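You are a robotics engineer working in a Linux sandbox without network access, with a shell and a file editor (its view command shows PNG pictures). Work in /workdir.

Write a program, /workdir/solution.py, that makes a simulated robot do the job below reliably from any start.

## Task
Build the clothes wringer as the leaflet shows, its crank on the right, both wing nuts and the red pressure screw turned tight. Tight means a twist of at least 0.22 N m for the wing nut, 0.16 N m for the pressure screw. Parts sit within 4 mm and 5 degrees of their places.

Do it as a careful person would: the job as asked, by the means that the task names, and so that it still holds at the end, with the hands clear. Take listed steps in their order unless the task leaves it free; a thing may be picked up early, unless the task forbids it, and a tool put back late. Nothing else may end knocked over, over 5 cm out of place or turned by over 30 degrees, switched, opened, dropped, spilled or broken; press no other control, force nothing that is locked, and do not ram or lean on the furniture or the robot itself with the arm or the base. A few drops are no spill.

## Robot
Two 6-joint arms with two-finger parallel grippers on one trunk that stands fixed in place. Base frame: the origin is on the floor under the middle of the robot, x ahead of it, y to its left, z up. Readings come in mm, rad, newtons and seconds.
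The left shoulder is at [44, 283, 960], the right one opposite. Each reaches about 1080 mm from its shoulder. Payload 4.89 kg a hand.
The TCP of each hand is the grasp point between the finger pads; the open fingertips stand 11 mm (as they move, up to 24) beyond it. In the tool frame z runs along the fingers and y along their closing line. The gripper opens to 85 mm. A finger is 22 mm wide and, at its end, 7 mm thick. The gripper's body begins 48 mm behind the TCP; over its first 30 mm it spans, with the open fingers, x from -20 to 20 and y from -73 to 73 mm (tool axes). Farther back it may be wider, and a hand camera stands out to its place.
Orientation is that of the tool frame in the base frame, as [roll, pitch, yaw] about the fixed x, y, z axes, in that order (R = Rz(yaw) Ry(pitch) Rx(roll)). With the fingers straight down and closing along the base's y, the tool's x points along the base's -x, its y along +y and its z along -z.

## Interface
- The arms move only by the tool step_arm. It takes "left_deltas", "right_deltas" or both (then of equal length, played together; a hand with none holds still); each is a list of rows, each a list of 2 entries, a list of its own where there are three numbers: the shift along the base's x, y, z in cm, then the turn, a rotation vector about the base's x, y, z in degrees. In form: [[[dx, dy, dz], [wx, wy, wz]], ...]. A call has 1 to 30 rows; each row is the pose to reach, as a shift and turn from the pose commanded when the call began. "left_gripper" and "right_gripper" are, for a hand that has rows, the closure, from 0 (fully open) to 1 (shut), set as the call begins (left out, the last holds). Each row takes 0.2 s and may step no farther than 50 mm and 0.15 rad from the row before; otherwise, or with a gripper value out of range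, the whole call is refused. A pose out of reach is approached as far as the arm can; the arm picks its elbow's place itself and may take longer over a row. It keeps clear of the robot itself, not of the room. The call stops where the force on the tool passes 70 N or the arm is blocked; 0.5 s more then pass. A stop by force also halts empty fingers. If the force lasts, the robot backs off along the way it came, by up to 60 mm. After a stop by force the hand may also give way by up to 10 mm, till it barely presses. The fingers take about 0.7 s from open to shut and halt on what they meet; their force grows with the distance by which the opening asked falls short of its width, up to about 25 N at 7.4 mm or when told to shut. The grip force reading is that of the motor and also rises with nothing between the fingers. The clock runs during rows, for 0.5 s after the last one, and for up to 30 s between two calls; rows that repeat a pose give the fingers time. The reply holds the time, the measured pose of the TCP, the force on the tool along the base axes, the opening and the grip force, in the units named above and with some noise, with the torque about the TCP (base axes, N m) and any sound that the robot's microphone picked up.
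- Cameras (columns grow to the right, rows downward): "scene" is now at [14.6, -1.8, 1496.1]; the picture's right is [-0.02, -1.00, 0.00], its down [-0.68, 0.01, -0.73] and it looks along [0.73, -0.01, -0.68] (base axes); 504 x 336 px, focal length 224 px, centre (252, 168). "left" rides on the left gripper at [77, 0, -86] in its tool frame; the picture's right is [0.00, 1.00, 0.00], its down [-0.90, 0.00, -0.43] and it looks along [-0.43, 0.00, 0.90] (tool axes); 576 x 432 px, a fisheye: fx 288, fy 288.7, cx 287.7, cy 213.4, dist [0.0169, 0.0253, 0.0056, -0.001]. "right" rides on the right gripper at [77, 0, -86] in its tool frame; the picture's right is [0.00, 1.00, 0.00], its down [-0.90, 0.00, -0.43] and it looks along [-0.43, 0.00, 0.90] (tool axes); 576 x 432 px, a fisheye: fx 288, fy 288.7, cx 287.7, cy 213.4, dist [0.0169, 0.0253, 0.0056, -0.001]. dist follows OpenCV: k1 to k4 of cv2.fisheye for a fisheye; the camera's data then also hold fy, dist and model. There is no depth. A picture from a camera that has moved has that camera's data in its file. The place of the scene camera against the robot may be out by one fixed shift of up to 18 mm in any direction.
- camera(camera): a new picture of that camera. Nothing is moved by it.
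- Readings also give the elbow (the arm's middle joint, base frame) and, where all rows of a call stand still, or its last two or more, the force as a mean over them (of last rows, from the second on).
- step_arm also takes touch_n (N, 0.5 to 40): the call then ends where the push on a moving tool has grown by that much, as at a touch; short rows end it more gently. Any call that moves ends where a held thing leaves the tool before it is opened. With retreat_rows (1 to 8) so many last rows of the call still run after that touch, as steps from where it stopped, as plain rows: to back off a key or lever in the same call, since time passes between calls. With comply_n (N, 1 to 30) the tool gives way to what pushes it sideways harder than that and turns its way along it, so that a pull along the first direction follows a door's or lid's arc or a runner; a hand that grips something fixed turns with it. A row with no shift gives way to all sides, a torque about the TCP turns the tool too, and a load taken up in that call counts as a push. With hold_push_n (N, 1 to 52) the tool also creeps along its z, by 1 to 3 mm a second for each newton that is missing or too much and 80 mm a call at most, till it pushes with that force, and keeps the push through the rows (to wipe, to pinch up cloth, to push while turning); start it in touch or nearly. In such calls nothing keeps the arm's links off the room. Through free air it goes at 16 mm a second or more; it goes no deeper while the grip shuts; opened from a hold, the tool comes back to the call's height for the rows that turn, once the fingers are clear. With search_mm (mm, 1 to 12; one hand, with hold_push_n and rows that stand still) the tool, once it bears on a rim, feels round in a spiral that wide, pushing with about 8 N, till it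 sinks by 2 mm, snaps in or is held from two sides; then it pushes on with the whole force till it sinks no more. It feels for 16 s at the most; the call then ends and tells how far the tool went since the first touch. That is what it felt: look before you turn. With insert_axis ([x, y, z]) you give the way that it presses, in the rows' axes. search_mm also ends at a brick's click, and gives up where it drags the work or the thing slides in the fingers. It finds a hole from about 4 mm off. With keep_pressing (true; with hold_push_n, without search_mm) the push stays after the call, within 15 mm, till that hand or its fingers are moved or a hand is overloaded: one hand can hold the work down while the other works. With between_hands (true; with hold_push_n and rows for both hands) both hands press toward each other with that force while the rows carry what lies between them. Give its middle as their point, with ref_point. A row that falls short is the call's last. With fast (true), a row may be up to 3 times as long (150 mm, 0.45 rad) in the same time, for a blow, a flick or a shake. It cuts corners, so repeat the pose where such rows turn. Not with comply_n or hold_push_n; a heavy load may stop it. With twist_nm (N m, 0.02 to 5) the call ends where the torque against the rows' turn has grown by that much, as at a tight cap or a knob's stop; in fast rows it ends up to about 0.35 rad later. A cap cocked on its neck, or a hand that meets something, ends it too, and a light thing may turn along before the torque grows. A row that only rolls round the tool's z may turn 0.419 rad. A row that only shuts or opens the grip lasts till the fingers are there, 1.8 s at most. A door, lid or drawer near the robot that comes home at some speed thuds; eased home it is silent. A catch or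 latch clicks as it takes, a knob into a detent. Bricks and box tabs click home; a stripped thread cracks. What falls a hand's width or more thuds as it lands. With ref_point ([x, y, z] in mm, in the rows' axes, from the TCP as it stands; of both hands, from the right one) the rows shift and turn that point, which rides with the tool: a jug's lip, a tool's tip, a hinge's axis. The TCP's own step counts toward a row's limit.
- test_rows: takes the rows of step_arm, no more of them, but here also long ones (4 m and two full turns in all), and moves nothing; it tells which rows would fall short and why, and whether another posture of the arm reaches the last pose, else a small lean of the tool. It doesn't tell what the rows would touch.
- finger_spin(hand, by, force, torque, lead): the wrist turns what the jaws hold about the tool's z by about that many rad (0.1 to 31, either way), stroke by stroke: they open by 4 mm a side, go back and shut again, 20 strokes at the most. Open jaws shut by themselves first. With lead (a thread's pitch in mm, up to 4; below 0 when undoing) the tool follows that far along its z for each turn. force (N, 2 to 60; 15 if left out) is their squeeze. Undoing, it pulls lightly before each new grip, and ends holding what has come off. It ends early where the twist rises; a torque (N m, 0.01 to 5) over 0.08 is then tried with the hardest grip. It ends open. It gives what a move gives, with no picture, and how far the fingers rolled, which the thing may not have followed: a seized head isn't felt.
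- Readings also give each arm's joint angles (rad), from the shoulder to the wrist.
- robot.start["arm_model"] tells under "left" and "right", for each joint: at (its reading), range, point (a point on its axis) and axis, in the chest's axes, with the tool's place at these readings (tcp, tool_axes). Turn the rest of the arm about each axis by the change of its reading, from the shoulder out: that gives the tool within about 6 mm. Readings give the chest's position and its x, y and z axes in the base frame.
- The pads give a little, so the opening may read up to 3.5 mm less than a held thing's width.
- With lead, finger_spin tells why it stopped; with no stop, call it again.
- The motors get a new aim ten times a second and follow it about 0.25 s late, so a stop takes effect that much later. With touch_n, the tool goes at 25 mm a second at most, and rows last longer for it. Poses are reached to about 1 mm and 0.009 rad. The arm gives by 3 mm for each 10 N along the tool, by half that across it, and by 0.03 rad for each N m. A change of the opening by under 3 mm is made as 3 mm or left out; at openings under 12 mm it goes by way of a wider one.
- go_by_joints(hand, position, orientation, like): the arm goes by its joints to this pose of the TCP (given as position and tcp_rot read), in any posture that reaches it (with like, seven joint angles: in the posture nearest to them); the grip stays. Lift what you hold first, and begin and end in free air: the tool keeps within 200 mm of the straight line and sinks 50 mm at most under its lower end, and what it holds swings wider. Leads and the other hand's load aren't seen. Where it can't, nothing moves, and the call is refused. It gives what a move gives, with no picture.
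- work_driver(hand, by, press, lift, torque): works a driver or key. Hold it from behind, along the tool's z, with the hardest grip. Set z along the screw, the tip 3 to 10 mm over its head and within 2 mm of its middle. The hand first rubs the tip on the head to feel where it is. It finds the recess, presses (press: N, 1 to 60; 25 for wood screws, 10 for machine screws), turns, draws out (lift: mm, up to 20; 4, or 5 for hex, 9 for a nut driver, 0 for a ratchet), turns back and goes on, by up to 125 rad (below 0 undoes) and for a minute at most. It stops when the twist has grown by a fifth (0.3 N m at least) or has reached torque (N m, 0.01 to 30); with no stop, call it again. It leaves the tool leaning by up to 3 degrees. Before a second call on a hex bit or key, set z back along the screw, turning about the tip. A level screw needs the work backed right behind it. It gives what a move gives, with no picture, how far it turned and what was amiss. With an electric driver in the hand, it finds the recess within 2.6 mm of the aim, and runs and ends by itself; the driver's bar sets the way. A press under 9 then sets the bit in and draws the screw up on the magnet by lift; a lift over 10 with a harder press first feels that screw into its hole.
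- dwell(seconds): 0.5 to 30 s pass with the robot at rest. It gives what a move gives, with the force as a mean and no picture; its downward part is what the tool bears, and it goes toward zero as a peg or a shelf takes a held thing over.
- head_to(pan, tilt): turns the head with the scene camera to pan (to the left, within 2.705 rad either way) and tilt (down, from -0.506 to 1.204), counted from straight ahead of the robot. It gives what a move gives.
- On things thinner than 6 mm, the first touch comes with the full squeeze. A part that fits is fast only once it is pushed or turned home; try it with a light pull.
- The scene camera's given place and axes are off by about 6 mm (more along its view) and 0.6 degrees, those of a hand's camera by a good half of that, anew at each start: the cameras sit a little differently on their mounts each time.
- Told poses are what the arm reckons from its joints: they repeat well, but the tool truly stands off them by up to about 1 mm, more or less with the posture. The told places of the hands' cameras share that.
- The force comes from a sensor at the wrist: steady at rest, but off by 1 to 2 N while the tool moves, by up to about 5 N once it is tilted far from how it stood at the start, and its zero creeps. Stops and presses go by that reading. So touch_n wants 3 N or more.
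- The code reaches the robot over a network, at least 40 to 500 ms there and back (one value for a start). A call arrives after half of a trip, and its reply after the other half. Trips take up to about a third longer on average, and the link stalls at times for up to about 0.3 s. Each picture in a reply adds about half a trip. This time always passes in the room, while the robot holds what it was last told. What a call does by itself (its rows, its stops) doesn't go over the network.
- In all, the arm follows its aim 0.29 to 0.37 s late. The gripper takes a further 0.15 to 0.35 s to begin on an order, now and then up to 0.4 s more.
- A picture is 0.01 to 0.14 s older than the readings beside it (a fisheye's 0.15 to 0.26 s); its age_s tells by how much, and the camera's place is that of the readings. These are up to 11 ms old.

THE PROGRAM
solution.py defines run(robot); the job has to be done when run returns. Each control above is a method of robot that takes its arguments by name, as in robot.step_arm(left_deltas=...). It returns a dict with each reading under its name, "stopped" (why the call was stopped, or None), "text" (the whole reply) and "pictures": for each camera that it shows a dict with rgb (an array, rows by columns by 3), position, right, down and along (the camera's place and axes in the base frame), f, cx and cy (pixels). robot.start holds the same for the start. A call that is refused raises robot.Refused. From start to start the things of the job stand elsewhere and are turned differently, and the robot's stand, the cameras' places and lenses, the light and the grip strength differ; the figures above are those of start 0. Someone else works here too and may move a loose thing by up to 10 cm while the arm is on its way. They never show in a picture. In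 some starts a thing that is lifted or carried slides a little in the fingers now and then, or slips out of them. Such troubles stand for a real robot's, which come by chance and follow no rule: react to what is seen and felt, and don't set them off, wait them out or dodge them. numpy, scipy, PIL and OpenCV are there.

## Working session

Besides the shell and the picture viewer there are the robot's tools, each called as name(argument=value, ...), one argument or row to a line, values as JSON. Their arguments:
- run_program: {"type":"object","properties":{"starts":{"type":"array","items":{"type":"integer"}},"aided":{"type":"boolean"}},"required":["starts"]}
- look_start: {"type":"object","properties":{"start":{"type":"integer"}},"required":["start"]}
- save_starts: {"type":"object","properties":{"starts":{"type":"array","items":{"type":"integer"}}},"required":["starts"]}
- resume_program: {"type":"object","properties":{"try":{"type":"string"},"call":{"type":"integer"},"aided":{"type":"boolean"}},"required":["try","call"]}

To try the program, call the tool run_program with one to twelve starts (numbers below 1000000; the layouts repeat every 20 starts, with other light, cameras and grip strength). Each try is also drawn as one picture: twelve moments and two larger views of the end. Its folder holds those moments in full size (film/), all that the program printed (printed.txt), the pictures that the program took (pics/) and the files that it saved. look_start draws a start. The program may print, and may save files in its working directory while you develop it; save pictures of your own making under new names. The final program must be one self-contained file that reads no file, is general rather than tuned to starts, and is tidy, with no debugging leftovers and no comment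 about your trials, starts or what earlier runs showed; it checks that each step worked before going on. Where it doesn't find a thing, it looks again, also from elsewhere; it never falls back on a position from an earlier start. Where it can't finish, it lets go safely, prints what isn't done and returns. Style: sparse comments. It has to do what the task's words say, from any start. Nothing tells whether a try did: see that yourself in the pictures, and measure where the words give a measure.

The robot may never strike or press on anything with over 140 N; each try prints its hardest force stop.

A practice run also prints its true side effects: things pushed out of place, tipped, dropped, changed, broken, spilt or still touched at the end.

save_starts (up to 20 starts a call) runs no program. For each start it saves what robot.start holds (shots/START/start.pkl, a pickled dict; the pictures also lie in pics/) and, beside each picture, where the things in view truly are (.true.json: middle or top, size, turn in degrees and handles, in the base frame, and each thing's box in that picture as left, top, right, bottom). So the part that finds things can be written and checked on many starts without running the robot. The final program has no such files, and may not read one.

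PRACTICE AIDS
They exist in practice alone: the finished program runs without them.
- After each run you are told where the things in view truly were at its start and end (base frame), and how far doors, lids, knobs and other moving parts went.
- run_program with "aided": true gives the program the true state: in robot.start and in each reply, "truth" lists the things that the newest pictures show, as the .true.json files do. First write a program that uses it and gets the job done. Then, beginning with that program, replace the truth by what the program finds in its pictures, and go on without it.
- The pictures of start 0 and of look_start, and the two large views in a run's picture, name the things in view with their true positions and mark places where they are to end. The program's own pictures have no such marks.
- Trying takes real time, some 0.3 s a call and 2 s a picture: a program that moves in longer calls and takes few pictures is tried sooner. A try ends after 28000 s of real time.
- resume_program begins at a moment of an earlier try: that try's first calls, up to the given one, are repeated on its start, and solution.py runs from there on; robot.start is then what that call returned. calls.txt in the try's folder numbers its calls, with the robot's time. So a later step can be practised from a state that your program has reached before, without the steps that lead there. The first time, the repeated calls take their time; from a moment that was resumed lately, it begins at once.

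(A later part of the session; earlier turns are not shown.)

View /workdir/tmp/a.png

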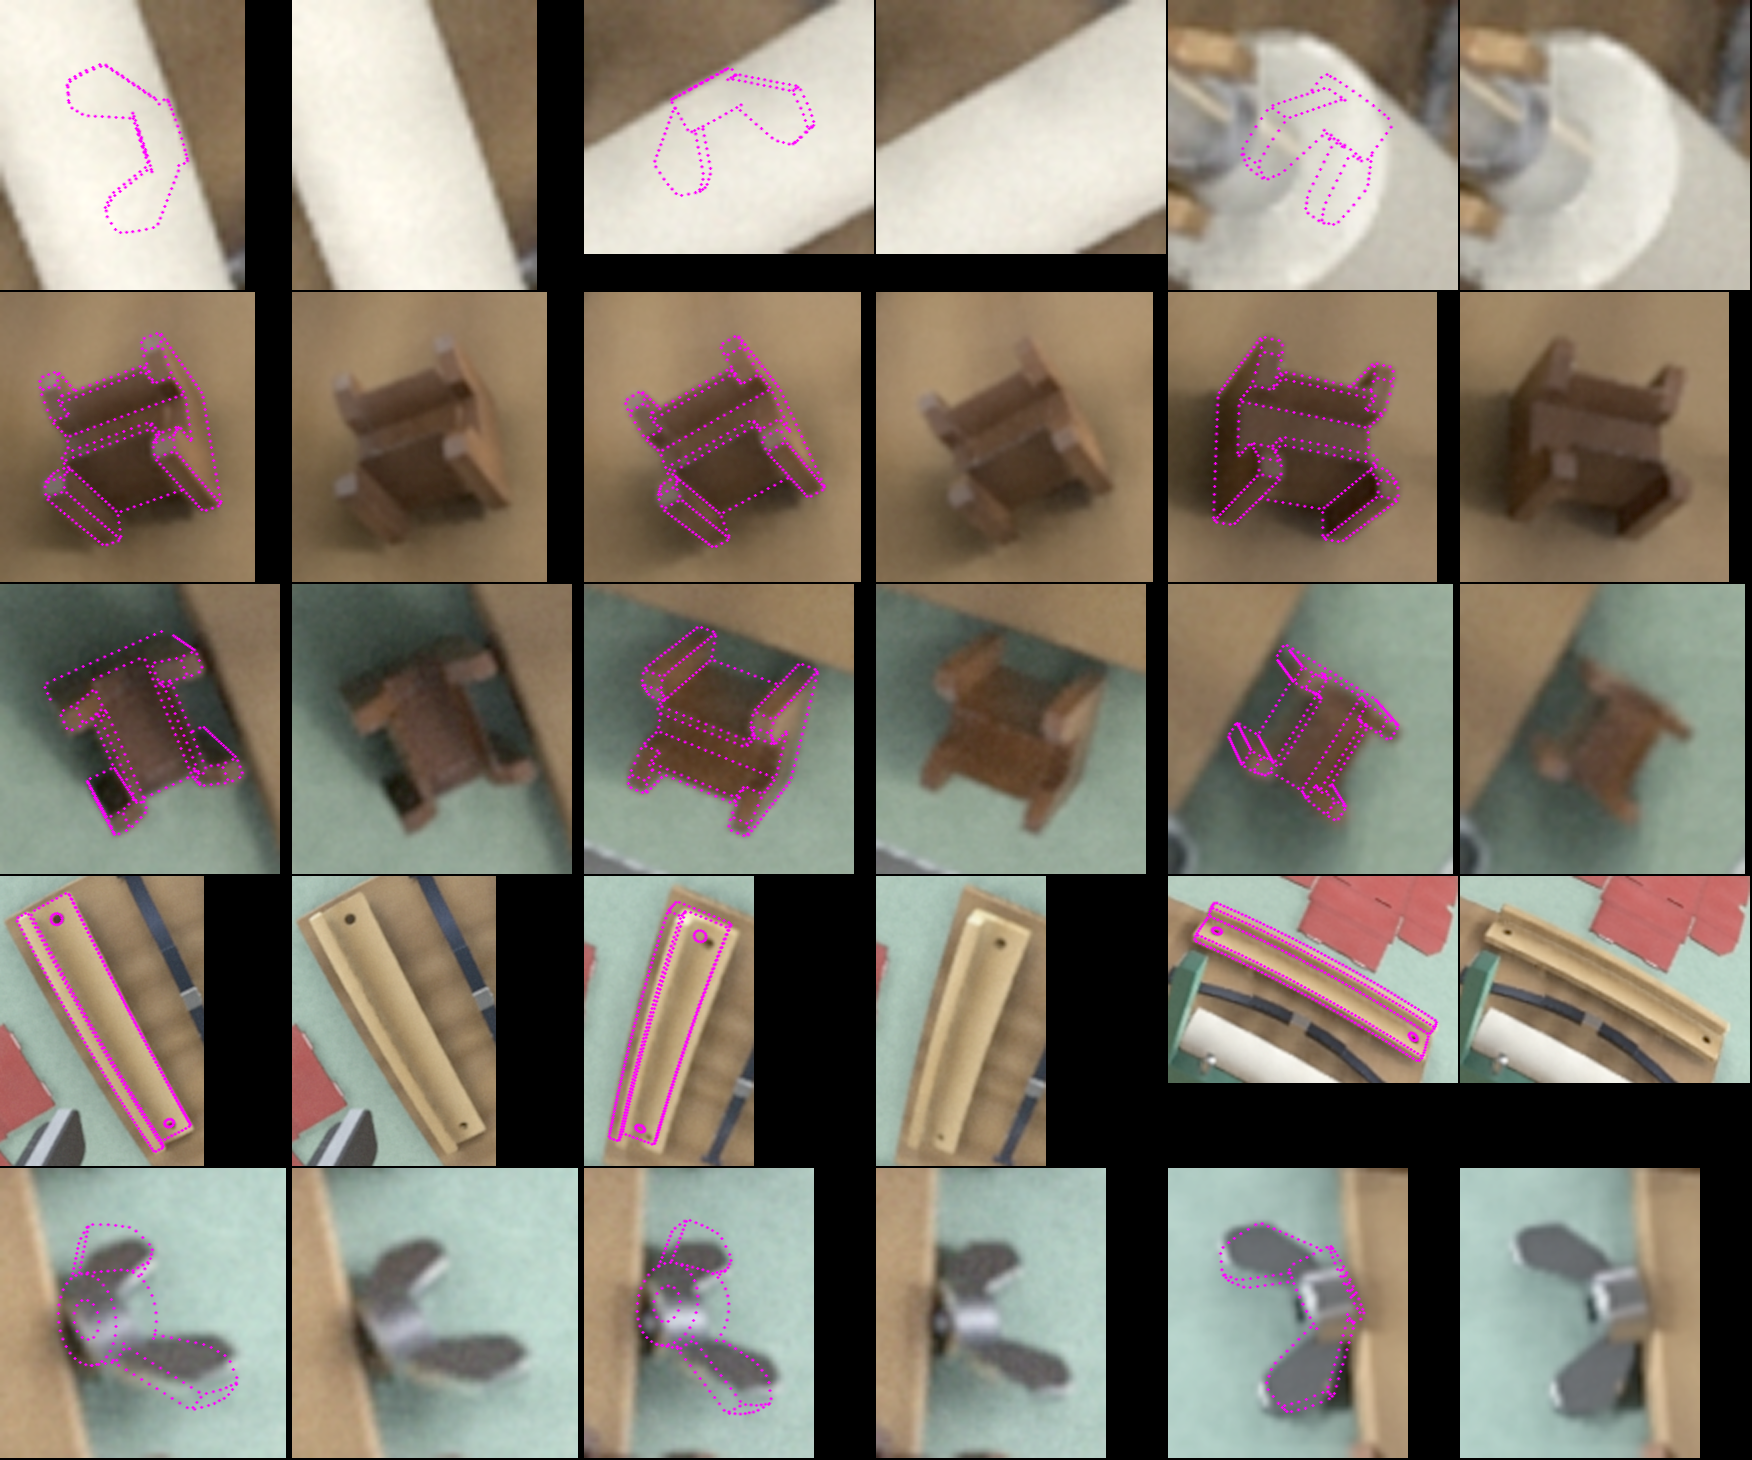

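```bash
cd /workdir; ls; wc -l src/*.py dev/*.py
```

```text
dev
kin.py
mk.sh
pics
runs
shots
solution.py
src
start0
tmp
tool.py
truth.py
up.py
  184 src/a_geom.py
  141 src/b_shapes.py
  216 src/c_vision.py
  160 src/d_kin.py
   33 src/e_kinds.py
  180 src/e_search.py
  163 src/f_cell.py
   30 dev/collect.py
   41 dev/ds.py
   22 dev/dv.py
   22 dev/e1.py
   73 dev/e2.py
   33 dev/e3.py
   22 dev/e4.py
   29 dev/fake.py
    7 dev/gr.py
   34 dev/m1.py
   20 dev/m2.py
   19 dev/m3.py
   26 dev/m4.py
   69 dev/shapes.py
    8 dev/t1.py
   14 dev/t2.py
   47 dev/x0.py
   42 dev/x1.py
 1635 total
```

```bash
cd /workdir; cat src/a_geom.py src/b_shapes.py
```

```text
import copy
import itertools
from functools import cached_property, lru_cache

import cv2
import numpy as np
from scipy.spatial import ConvexHull
from scipy.spatial.distance import cdist
from scipy.spatial.transform import Rotation

# ---------------------------------------------------------------- geometry (mm, 4x4 poses)

EX, EY, EZ = np.eye(3)


def unit(v):
    v = np.asarray(v, float)
    return v / np.linalg.norm(v, axis=-1, keepdims=True)


def pose(p=(0, 0, 0), R=np.eye(3)):
    T = np.eye(4)
    T[:3, :3], T[:3, 3] = R, p
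    return T


def shift(x=0, y=0, z=0):
    return pose((x, y, z))


def rotation(vector):
    return Rotation.from_rotvec(vector).as_matrix()


def rotvec(R):
    return Rotation.from_matrix(R[..., :3, :3]).as_rotvec()


def turn(axis, degrees):
    return pose(R=rotation(unit(axis) * np.radians(degrees)))


def rx(degrees):
    return turn(EX, degrees)


def ry(degrees):
    return turn(EY, degrees)


def rz(degrees):
    return turn(EZ, degrees)


def inv(T):
    return pose(-T[:3, :3].T @ T[:3, 3], T[:3, :3].T)


def place(T, points):
    return np.asarray(points, float) @ T[:3, :3].T + T[:3, 3]


def nudged(T, d):
    """T shifted by d[:3] and turned about its own origin by d[3:], in the outer axes."""
    return pose(T[:3, 3] + d[:3], rotation(d[3:]) @ T[:3, :3])


def difference(A, B):
    return np.r_[A[:3, 3] - B[:3, 3], rotvec(A[:3, :3] @ B[:3, :3].T)]


def apart(A, B):
    d = difference(A, B)
    return np.linalg.norm(d[:3]), np.degrees(np.linalg.norm(d[3:]))


def blend(A, B, share):
    return nudged(A, share * difference(B, A))


def heading(T):
    return np.degrees(np.arctan2(T[1, 0], T[0, 0]))


def slope(a, b=EZ):
    return np.degrees(np.arccos(np.clip(unit(a) @ unit(b), -1, 1)))


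def box(x, y, z):
    return np.array([(a, b, c) for a in x for b in y for c in z], float)


def prism(outline, axis, ends):
    return np.array([np.insert(np.array(p, float), axis, e) for p in outline for e in ends])


def rod(axis, profile, at=(0, 0), sides=20):
    """A convex turned body; profile holds (place along the axis, radius)."""
    a = np.arange(sides) * 2 * np.pi / sides
    ring = np.c_[np.cos(a), np.sin(a)]
    return np.vstack([np.insert(at + r * ring, axis, s, axis=1) for s, r in profile])


def mirrored(axis, *solids):
    sign = np.where(np.arange(3) == axis, -1, 1)
    return [s * k for s in solids for k in (1, sign)]


class Shape:
    """A union of convex solids, with points along its edges; rims are circles drawn on its faces."""

    def __init__(self, solids, step, rims=()):
        self.corners = np.vstack(solids)
        self.low, self.high = np.array([s.min(0) for s in solids]), np.array([s.max(0) for s in solids])
        self.middle = (self.low.min(0) + self.high.max(0)) / 2
        self.half = (self.high.max(0) - self.low.min(0)) / 2
        planes, edges = [], []
        for solid in solids:
            hull = ConvexHull(solid)
            planes.append(np.unique(hull.equations.round(5), axis=0))
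            for i, (corners, neighbours) in enumerate(zip(hull.simplices, hull.neighbors)):
                for k, j in enumerate(neighbours):
                    n, m = hull.equations[[i, j], :3]
                    if i < j and n @ m < 0.9995:
                        a, b = solid[np.delete(corners, k)]
                        count = max(1, round(np.linalg.norm(b - a) / step))
                        share = np.linalg.norm(b - a) / step / count
                        edges += [np.r_[a + (b - a) * (s + 0.5) / count, unit(b - a), n, m, share]
                                  for s in range(count)]
        self.planes = np.vstack(planes)
        self.first = np.cumsum([0] + [len(p) for p in planes[:-1]])
        edges = np.array(edges)
        p, n, m = edges[:, :3], edges[:, 6:9], edges[:, 9:12]
        square = lambda a, b: unit(a - b * (a * b).sum(1, keepdims=True))
        seam = ((self.distance(p + 0.3 * square(m, n) - 0.05 * n) < 0)
                & (self.distance(p + 0.3 * square(m, n) + 0.05 * n) > 0))
        seam |= ((self.distance(p + 0.3 * square(n, m) - 0.05 * m) < 0)
                 & (self.distance(p + 0.3 * square(n, m) + 0.05 * m) > 0))
        edges = [edges[~seam & (self.distance(p) > -0.02)]]
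        for x, y, z, radius, up in rims:
            count = max(10, round(2 * np.pi * radius / min(step, 2)))
            for a in np.arange(count) * 2 * np.pi / count:
                out = np.array([np.cos(a), np.sin(a), 0])
                edges.append(np.r_[(x, y, z) + radius * out, np.cross(EZ, out), up * EZ, up * EZ, 1][None])
        edges = np.vstack(edges)
        self.points, self.tangents, self.left, self.right = (edges[:, k:k + 3] for k in (0, 3, 6, 9))
        self.shares = edges[:, 12]
        bend = (self.left * self.right).sum(1)
        self.sharp = (bend < 0.8) | (bend > 0.9999)

    def distance(self, points):
        """A lower bound of the distance to the shape, below zero inside it."""
        d = points @ self.planes[:, :3].T + self.planes[:, 3]
        return np.maximum.reduceat(d, self.first, axis=1).min(1)

    def gap(self, points):
        """As distance, but exact at the corners of boxes."""
        d = np.maximum.reduceat(points @ self.planes[:, :3].T + self.planes[:, 3], self.first, axis=1)
        beyond = np.maximum(np.maximum(self.low - points[:, None], points[:, None] - self.high), 0)
        return np.where(d > 0, np.maximum(d, np.sqrt((beyond * beyond).sum(2))), d).min(1)

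    @cached_property
    def spheres(self):
        step = 4 + self.half.max() / 25
        axes = [np.linspace(-h + step / 3, h - step / 3, int(2 * h / step) + 1) for h in self.half]
        points = self.middle + box(*axes)
        points = points[self.gap(points) < step / 3]
        return np.c_[points, np.full(len(points), step / 2)]

    def blocks(self, eye, points, through=False):
        """Whether the shape lies on the line from the eye to each point (or on its extension)."""
        start = self.planes[:, :3] @ eye + self.planes[:, 3] + 0.05
        rate = (points - eye) @ self.planes[:, :3].T
        rate[np.abs(rate) < 1e-9] = 1e-9
        t = -start / rate
        enter = np.maximum.reduceat(np.where(rate < 0, t, 0), self.first, axis=1)
        leave = np.minimum.reduceat(np.where(rate > 0, t, 1e3 if through else 1), self.first, axis=1)
        return (enter < leave).any(1)

    def seen_edges(self, eye):
        sight = eye - self.points
        a, b = (sight * self.left).sum(1) > 0, (sight * self.right).sum(1) > 0
        index = np.flatnonzero((a != b) | (a & self.sharp))
        return index[~self.blocks(eye, self.points[index])]


# ---------------------------------------------------------------- the wringer, its parts and the hand
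# Frame axes: origin under the middle of the base, x away from the robot, y to the left.
# Long parts lie along their own x; a bearing's x is its axle, a nut's or screw's x runs through its wings.

POST_Y, POST_TOP, STUD_X, STUD_TOP, PEG_X, PEG_TOP, SLOT_FLOOR = 110, 178, 14, 212, -42, 112, 70
BOARD_THICKNESS, BOARD_FRONT = 9, -225


def frame_shape():
    faces = (POST_Y - 8, POST_Y + 8)
    prong = prism([(8, SLOT_FLOOR), (19.3, SLOT_FLOOR), (19.3, POST_TOP), (10, POST_TOP), (8, 174)], 1, faces)
    post = [prism([(-56, 20), (56, 20), (56, 25.5), (19.3, 50), (-19.3, 50), (-56, 25.5)], 1, faces),
            box((-19.3, 19.3), faces, (50, SLOT_FLOOR)), *mirrored(0, prong),
            prism([(-19.3, 64), (-19.3, 94), (-66.5, 94), (-66.5, 88)], 1, faces),
            rod(2, [(94, 4), (PEG_TOP - 2, 4), (PEG_TOP, 2.5)], (PEG_X, POST_Y), 12)]
    studs = [rod(2, [(POST_TOP, 3), (STUD_TOP - 2, 3), (STUD_TOP, 2)], (-s * STUD_X, s * POST_Y), 12) for s in (1, -1)]
    ribs = mirrored(0, box((31, 37), (-68, 68), (20, 24)))
    return Shape([box((-66, 66), (-128, 128), (0, 20)), *mirrored(1, *post), *ribs, *studs], 4)


def bearing_shape(back, groove, chamfer, mouth, half_groove, half_mouth):
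    horn = [(half_groove, groove), (12.85, groove), (12.85, mouth), (half_mouth, mouth), (half_groove, chamfer)]
    flange = [box((8.8, 12.6), (-12.85, 12.85), (back, groove)), *mirrored(1, prism(horn, 0, (8.8, 12.6)))]
    walls = mirrored(1, box((-8.8, 8.8), (half_groove, 6.9), (groove, mouth)))
    return Shape([box((-8.8, 8.8), (-6.9, 6.9), (back, groove)), *walls, *mirrored(0, *flange)], 1.5)


def roller_shape(crank):
    solids = [rod(0, [(-78.2, 17), (-76.2, 19), (76.2, 19), (78.2, 17)], sides=32),
              rod(0, [(-94.5, 7.3), (94.5, 7.3)], sides=16),
              rod(0, [(-126, 4.2), (131 if crank else 126, 4.2)], sides=12)]
    if crank:
        solids += [box((131, 139), (-9, 9), (-70, 9)),
                   rod(0, [(139, 5.5), (171, 11), (181, 10), (185, 7)], (0, -62), 16)]
    return Shape(solids, 4)


def spring_shape():
    arch = [(0, 17.2), (24, 16.1), (48, 12.7), (100, 0), (120, 0)]
    leaves = [prism([a, b, (b[0], b[1] + t), (a[0], a[1] + t)], 1, (-6.7, 6.7))
              for a, b, t in zip(arch, arch[1:], (6, 6, 3, 3))]
    return Shape(mirrored(0, *leaves, box((120, 128), (-12, 12), (0, 3)))
                 + [box((-7.5, 7.5), (-7.4, 7.4), (16, 23.5))], 3)


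def bar_shape():
    holes = [(s * POST_Y, s * STUD_X, z, 3.75, up) for s in (1, -1) for z, up in ((0, -1), (20, 1))]
    return Shape([box((-128, 128), (-24, 24), (0, 20))], 4, holes + [(0, 0, 20, 12, 1), (0, 0, 20, 5.5, 1)])


def feed_shape():
    holes = [(s * POST_Y, 4.3, z, 4.7, up) for s in (1, -1) for z, up in ((0, -1), (8.7, 1))]
    return Shape([box((-125.5, 125.5), (-23, 22.4), (0, 8.7)), box((-125.5, 125.5), (-23, -12.5), (8.7, 20.4))], 4, holes)


def pan_shape():
    arc = np.radians([0, 30, 60, 90])
    outline = [(a * (x - 6 + 6 * np.cos(t)), b * (y - 6 + 6 * np.sin(t)), z)
               for x, y, z in ((98.7, 28.6, 15), (96, 26.5, 0)) for a in (1, -1) for b in (1, -1) for t in arc]
    return Shape([np.array(outline)], 4)


def nut_shape():
    wing = [(5.5, 2.1), (7.8, 2.1), (19.1, 10.9), (18.7, 15.8), (17.75, 19.8), (12.7, 21.1), (9.7, 18.5), (5.9, 8.55)]
    return Shape([rod(2, [(0, 7.5), (8.3, 7.5)], sides=16), *mirrored(0, prism(wing, 1, (-2, 2)))], 1.5,
                 [(0, 0, 0, 3.2, -1), (0, 0, 8.3, 3.2, 1)])


def screw_shape():
    handle = [(s * x, t * y, 45.5 + u * z) for x, y, z in ((25, 4, 4), (23, 6, 4), (23, 4, 6))
              for s, t, u in itertools.product((1, -1), repeat=3)]
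    return Shape([rod(2, [(0, 4.2), (1, 4.8), (35, 4.8)], sides=12), rod(2, [(35, 9), (53, 9)], sides=16),
                  np.array(handle)], 2)


def fixtures_shape():
    """The rests, cradles, block and pegs of the parts board."""
    rests = [box((x - 4, x + 4), (y - 21, y + 21), (0, 7)) for x in (-26, -155) for y in (195, -347)]
    cradles = [box((x + d - 5, x + d + 5), (y - 14, y + 14), (0, 26))
               for x, y in ((-86, 274), (-90, -205)) for d in (-86, 86)]
    pegs = [box((-182.3, -177.7), (y - 2.3, y + 2.3), (0, 8)) for y in (20, -40)]
    return Shape([*rests, *cradles, *pegs, box((40, 60), (-252, -242), (0, 15)),
                  box((-195, -165), (-125, -95), (0, 40))], 4)


FRAME = frame_shape()
FIXTURES = fixtures_shape()
BOARD = Shape([box((BOARD_FRONT, 105), (-390, 390), (-BOARD_THICKNESS, 0))], 8)
TABLE = Shape([box((-290, 600), (-1100, 700), (-70, -BOARD_THICKNESS))], 2000)
KEEP_OUT = Shape([box((112, 600), (-1100, -60), (-10, 135)), box((175, 600), (-1100, 500), (-10, 275))], 2000)
TRUNK = Shape([box((-300, 230), (-190, 190), (0, 1700))], 2000)


def fingertip(width):
    """How far beyond the TCP the fingertips stand at this opening."""
    return np.sqrt(57.5 ** 2 - (width / 2 - 5.7) ** 2) - 33


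def pads_shape(width):
    a, t = width / 2, fingertip(width)
    outline = [(s * (5 + 6 * np.cos(k)), t - 6 + 6 * np.sin(k)) for s in (1, -1) for k in np.linspace(0, np.pi / 2, 5)]
    outline += [(11, t - 37.5), (-11, t - 37.5)]
    rubber = prism(np.multiply(outline, (0.98, 1)), 1, (a, a + 1.4))
    return Shape(mirrored(1, rubber, prism(outline, 1, (a + 1.4, a + 6.5))), 2)


@lru_cache(None)
def hand_shape(width):
    """What a hand hides from a camera."""
    a, t = width / 2, fingertip(width)
    finger = [box((-12, 12), (a - 0.5, a + 7.5), (t - 38, t + 1)),
              prism([(a + 6, t - 6), (a + 12, t - 7), (a + 16, t - 36), (a + 6, t - 38)], 0, (-9, 9)),
              prism([(a, t - 44), (a + 8, t - 37), (a + 33, t - 45), (70, -75), (62, -95), (6, -80)], 0, (-21, 21))]
    return Shape(mirrored(1, *finger) + [box((-22, 22), (-30, 30), (-100, -47)),
                                         rod(2, [(-300, 39), (-98, 39)], sides=8)], 2000)


def beads(a, b, radius, spacing=1.0):
    count = int(np.linalg.norm(np.subtract(a, b)) / (radius * spacing)) + 2
    return np.c_[np.linspace(a, b, count), np.full(count, radius)]


@lru_cache(None)
def hand_spheres(width):
    a, t = width / 2, fingertip(width)
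    swing = np.arcsin(np.clip((a - 5.7) / 57.5, -1, 1))
    knuckle = (30.6 + 31.7 * np.cos(0.6 - swing), -83 + 31.7 * np.sin(0.6 - swing))
    finger = [beads((x, a + 3.25, t - start), (x, a + 3.25, t - 34), 3.25, 1.7)
              for x, start in ((-7.6, 5), (-2.7, 3.25), (2.7, 3.25), (7.6, 5))]
    finger += [beads((x, a + 7.5, t - 11), (x, a + 10, t - 36), 4, 1.6) for x in (-4, 4)]
    for x in (-1, 0, 1):
        finger += [beads((8 * x, a + 7, t - 44), (13 * x, 12.7, -77), 7, 1.5),
                   beads((8 * x, a + 25, t - 50), (13 * x, *knuckle), 7.5, 1.5),
                   beads((8 * x, a + 12, t - 44), (8 * x, a + 18, t - 46), 7)[1:2]]
    finger = np.vstack(finger)
    ring = [(25 * np.cos(k), 25 * np.sin(k), -113, 15) for k in np.arange(8) * np.pi / 4]
    palm = [(x, y, z, 12) for x in (-9, 9) for y, z in ((-12, -60), (0, -59), (12, -60), (-32, -82), (32, -82))]
    camera = [(82, 0, -97, 19), (58, 0, -111, 12), (-37, 0, -92, 20), (-37, 0, -106, 20), (0, 0, -85, 24)]
    return np.vstack([finger, finger * (1, -1, 1, 1), ring, palm, camera, beads((0, 0, -135), (0, 0, -262), 41, 0.7)])
```

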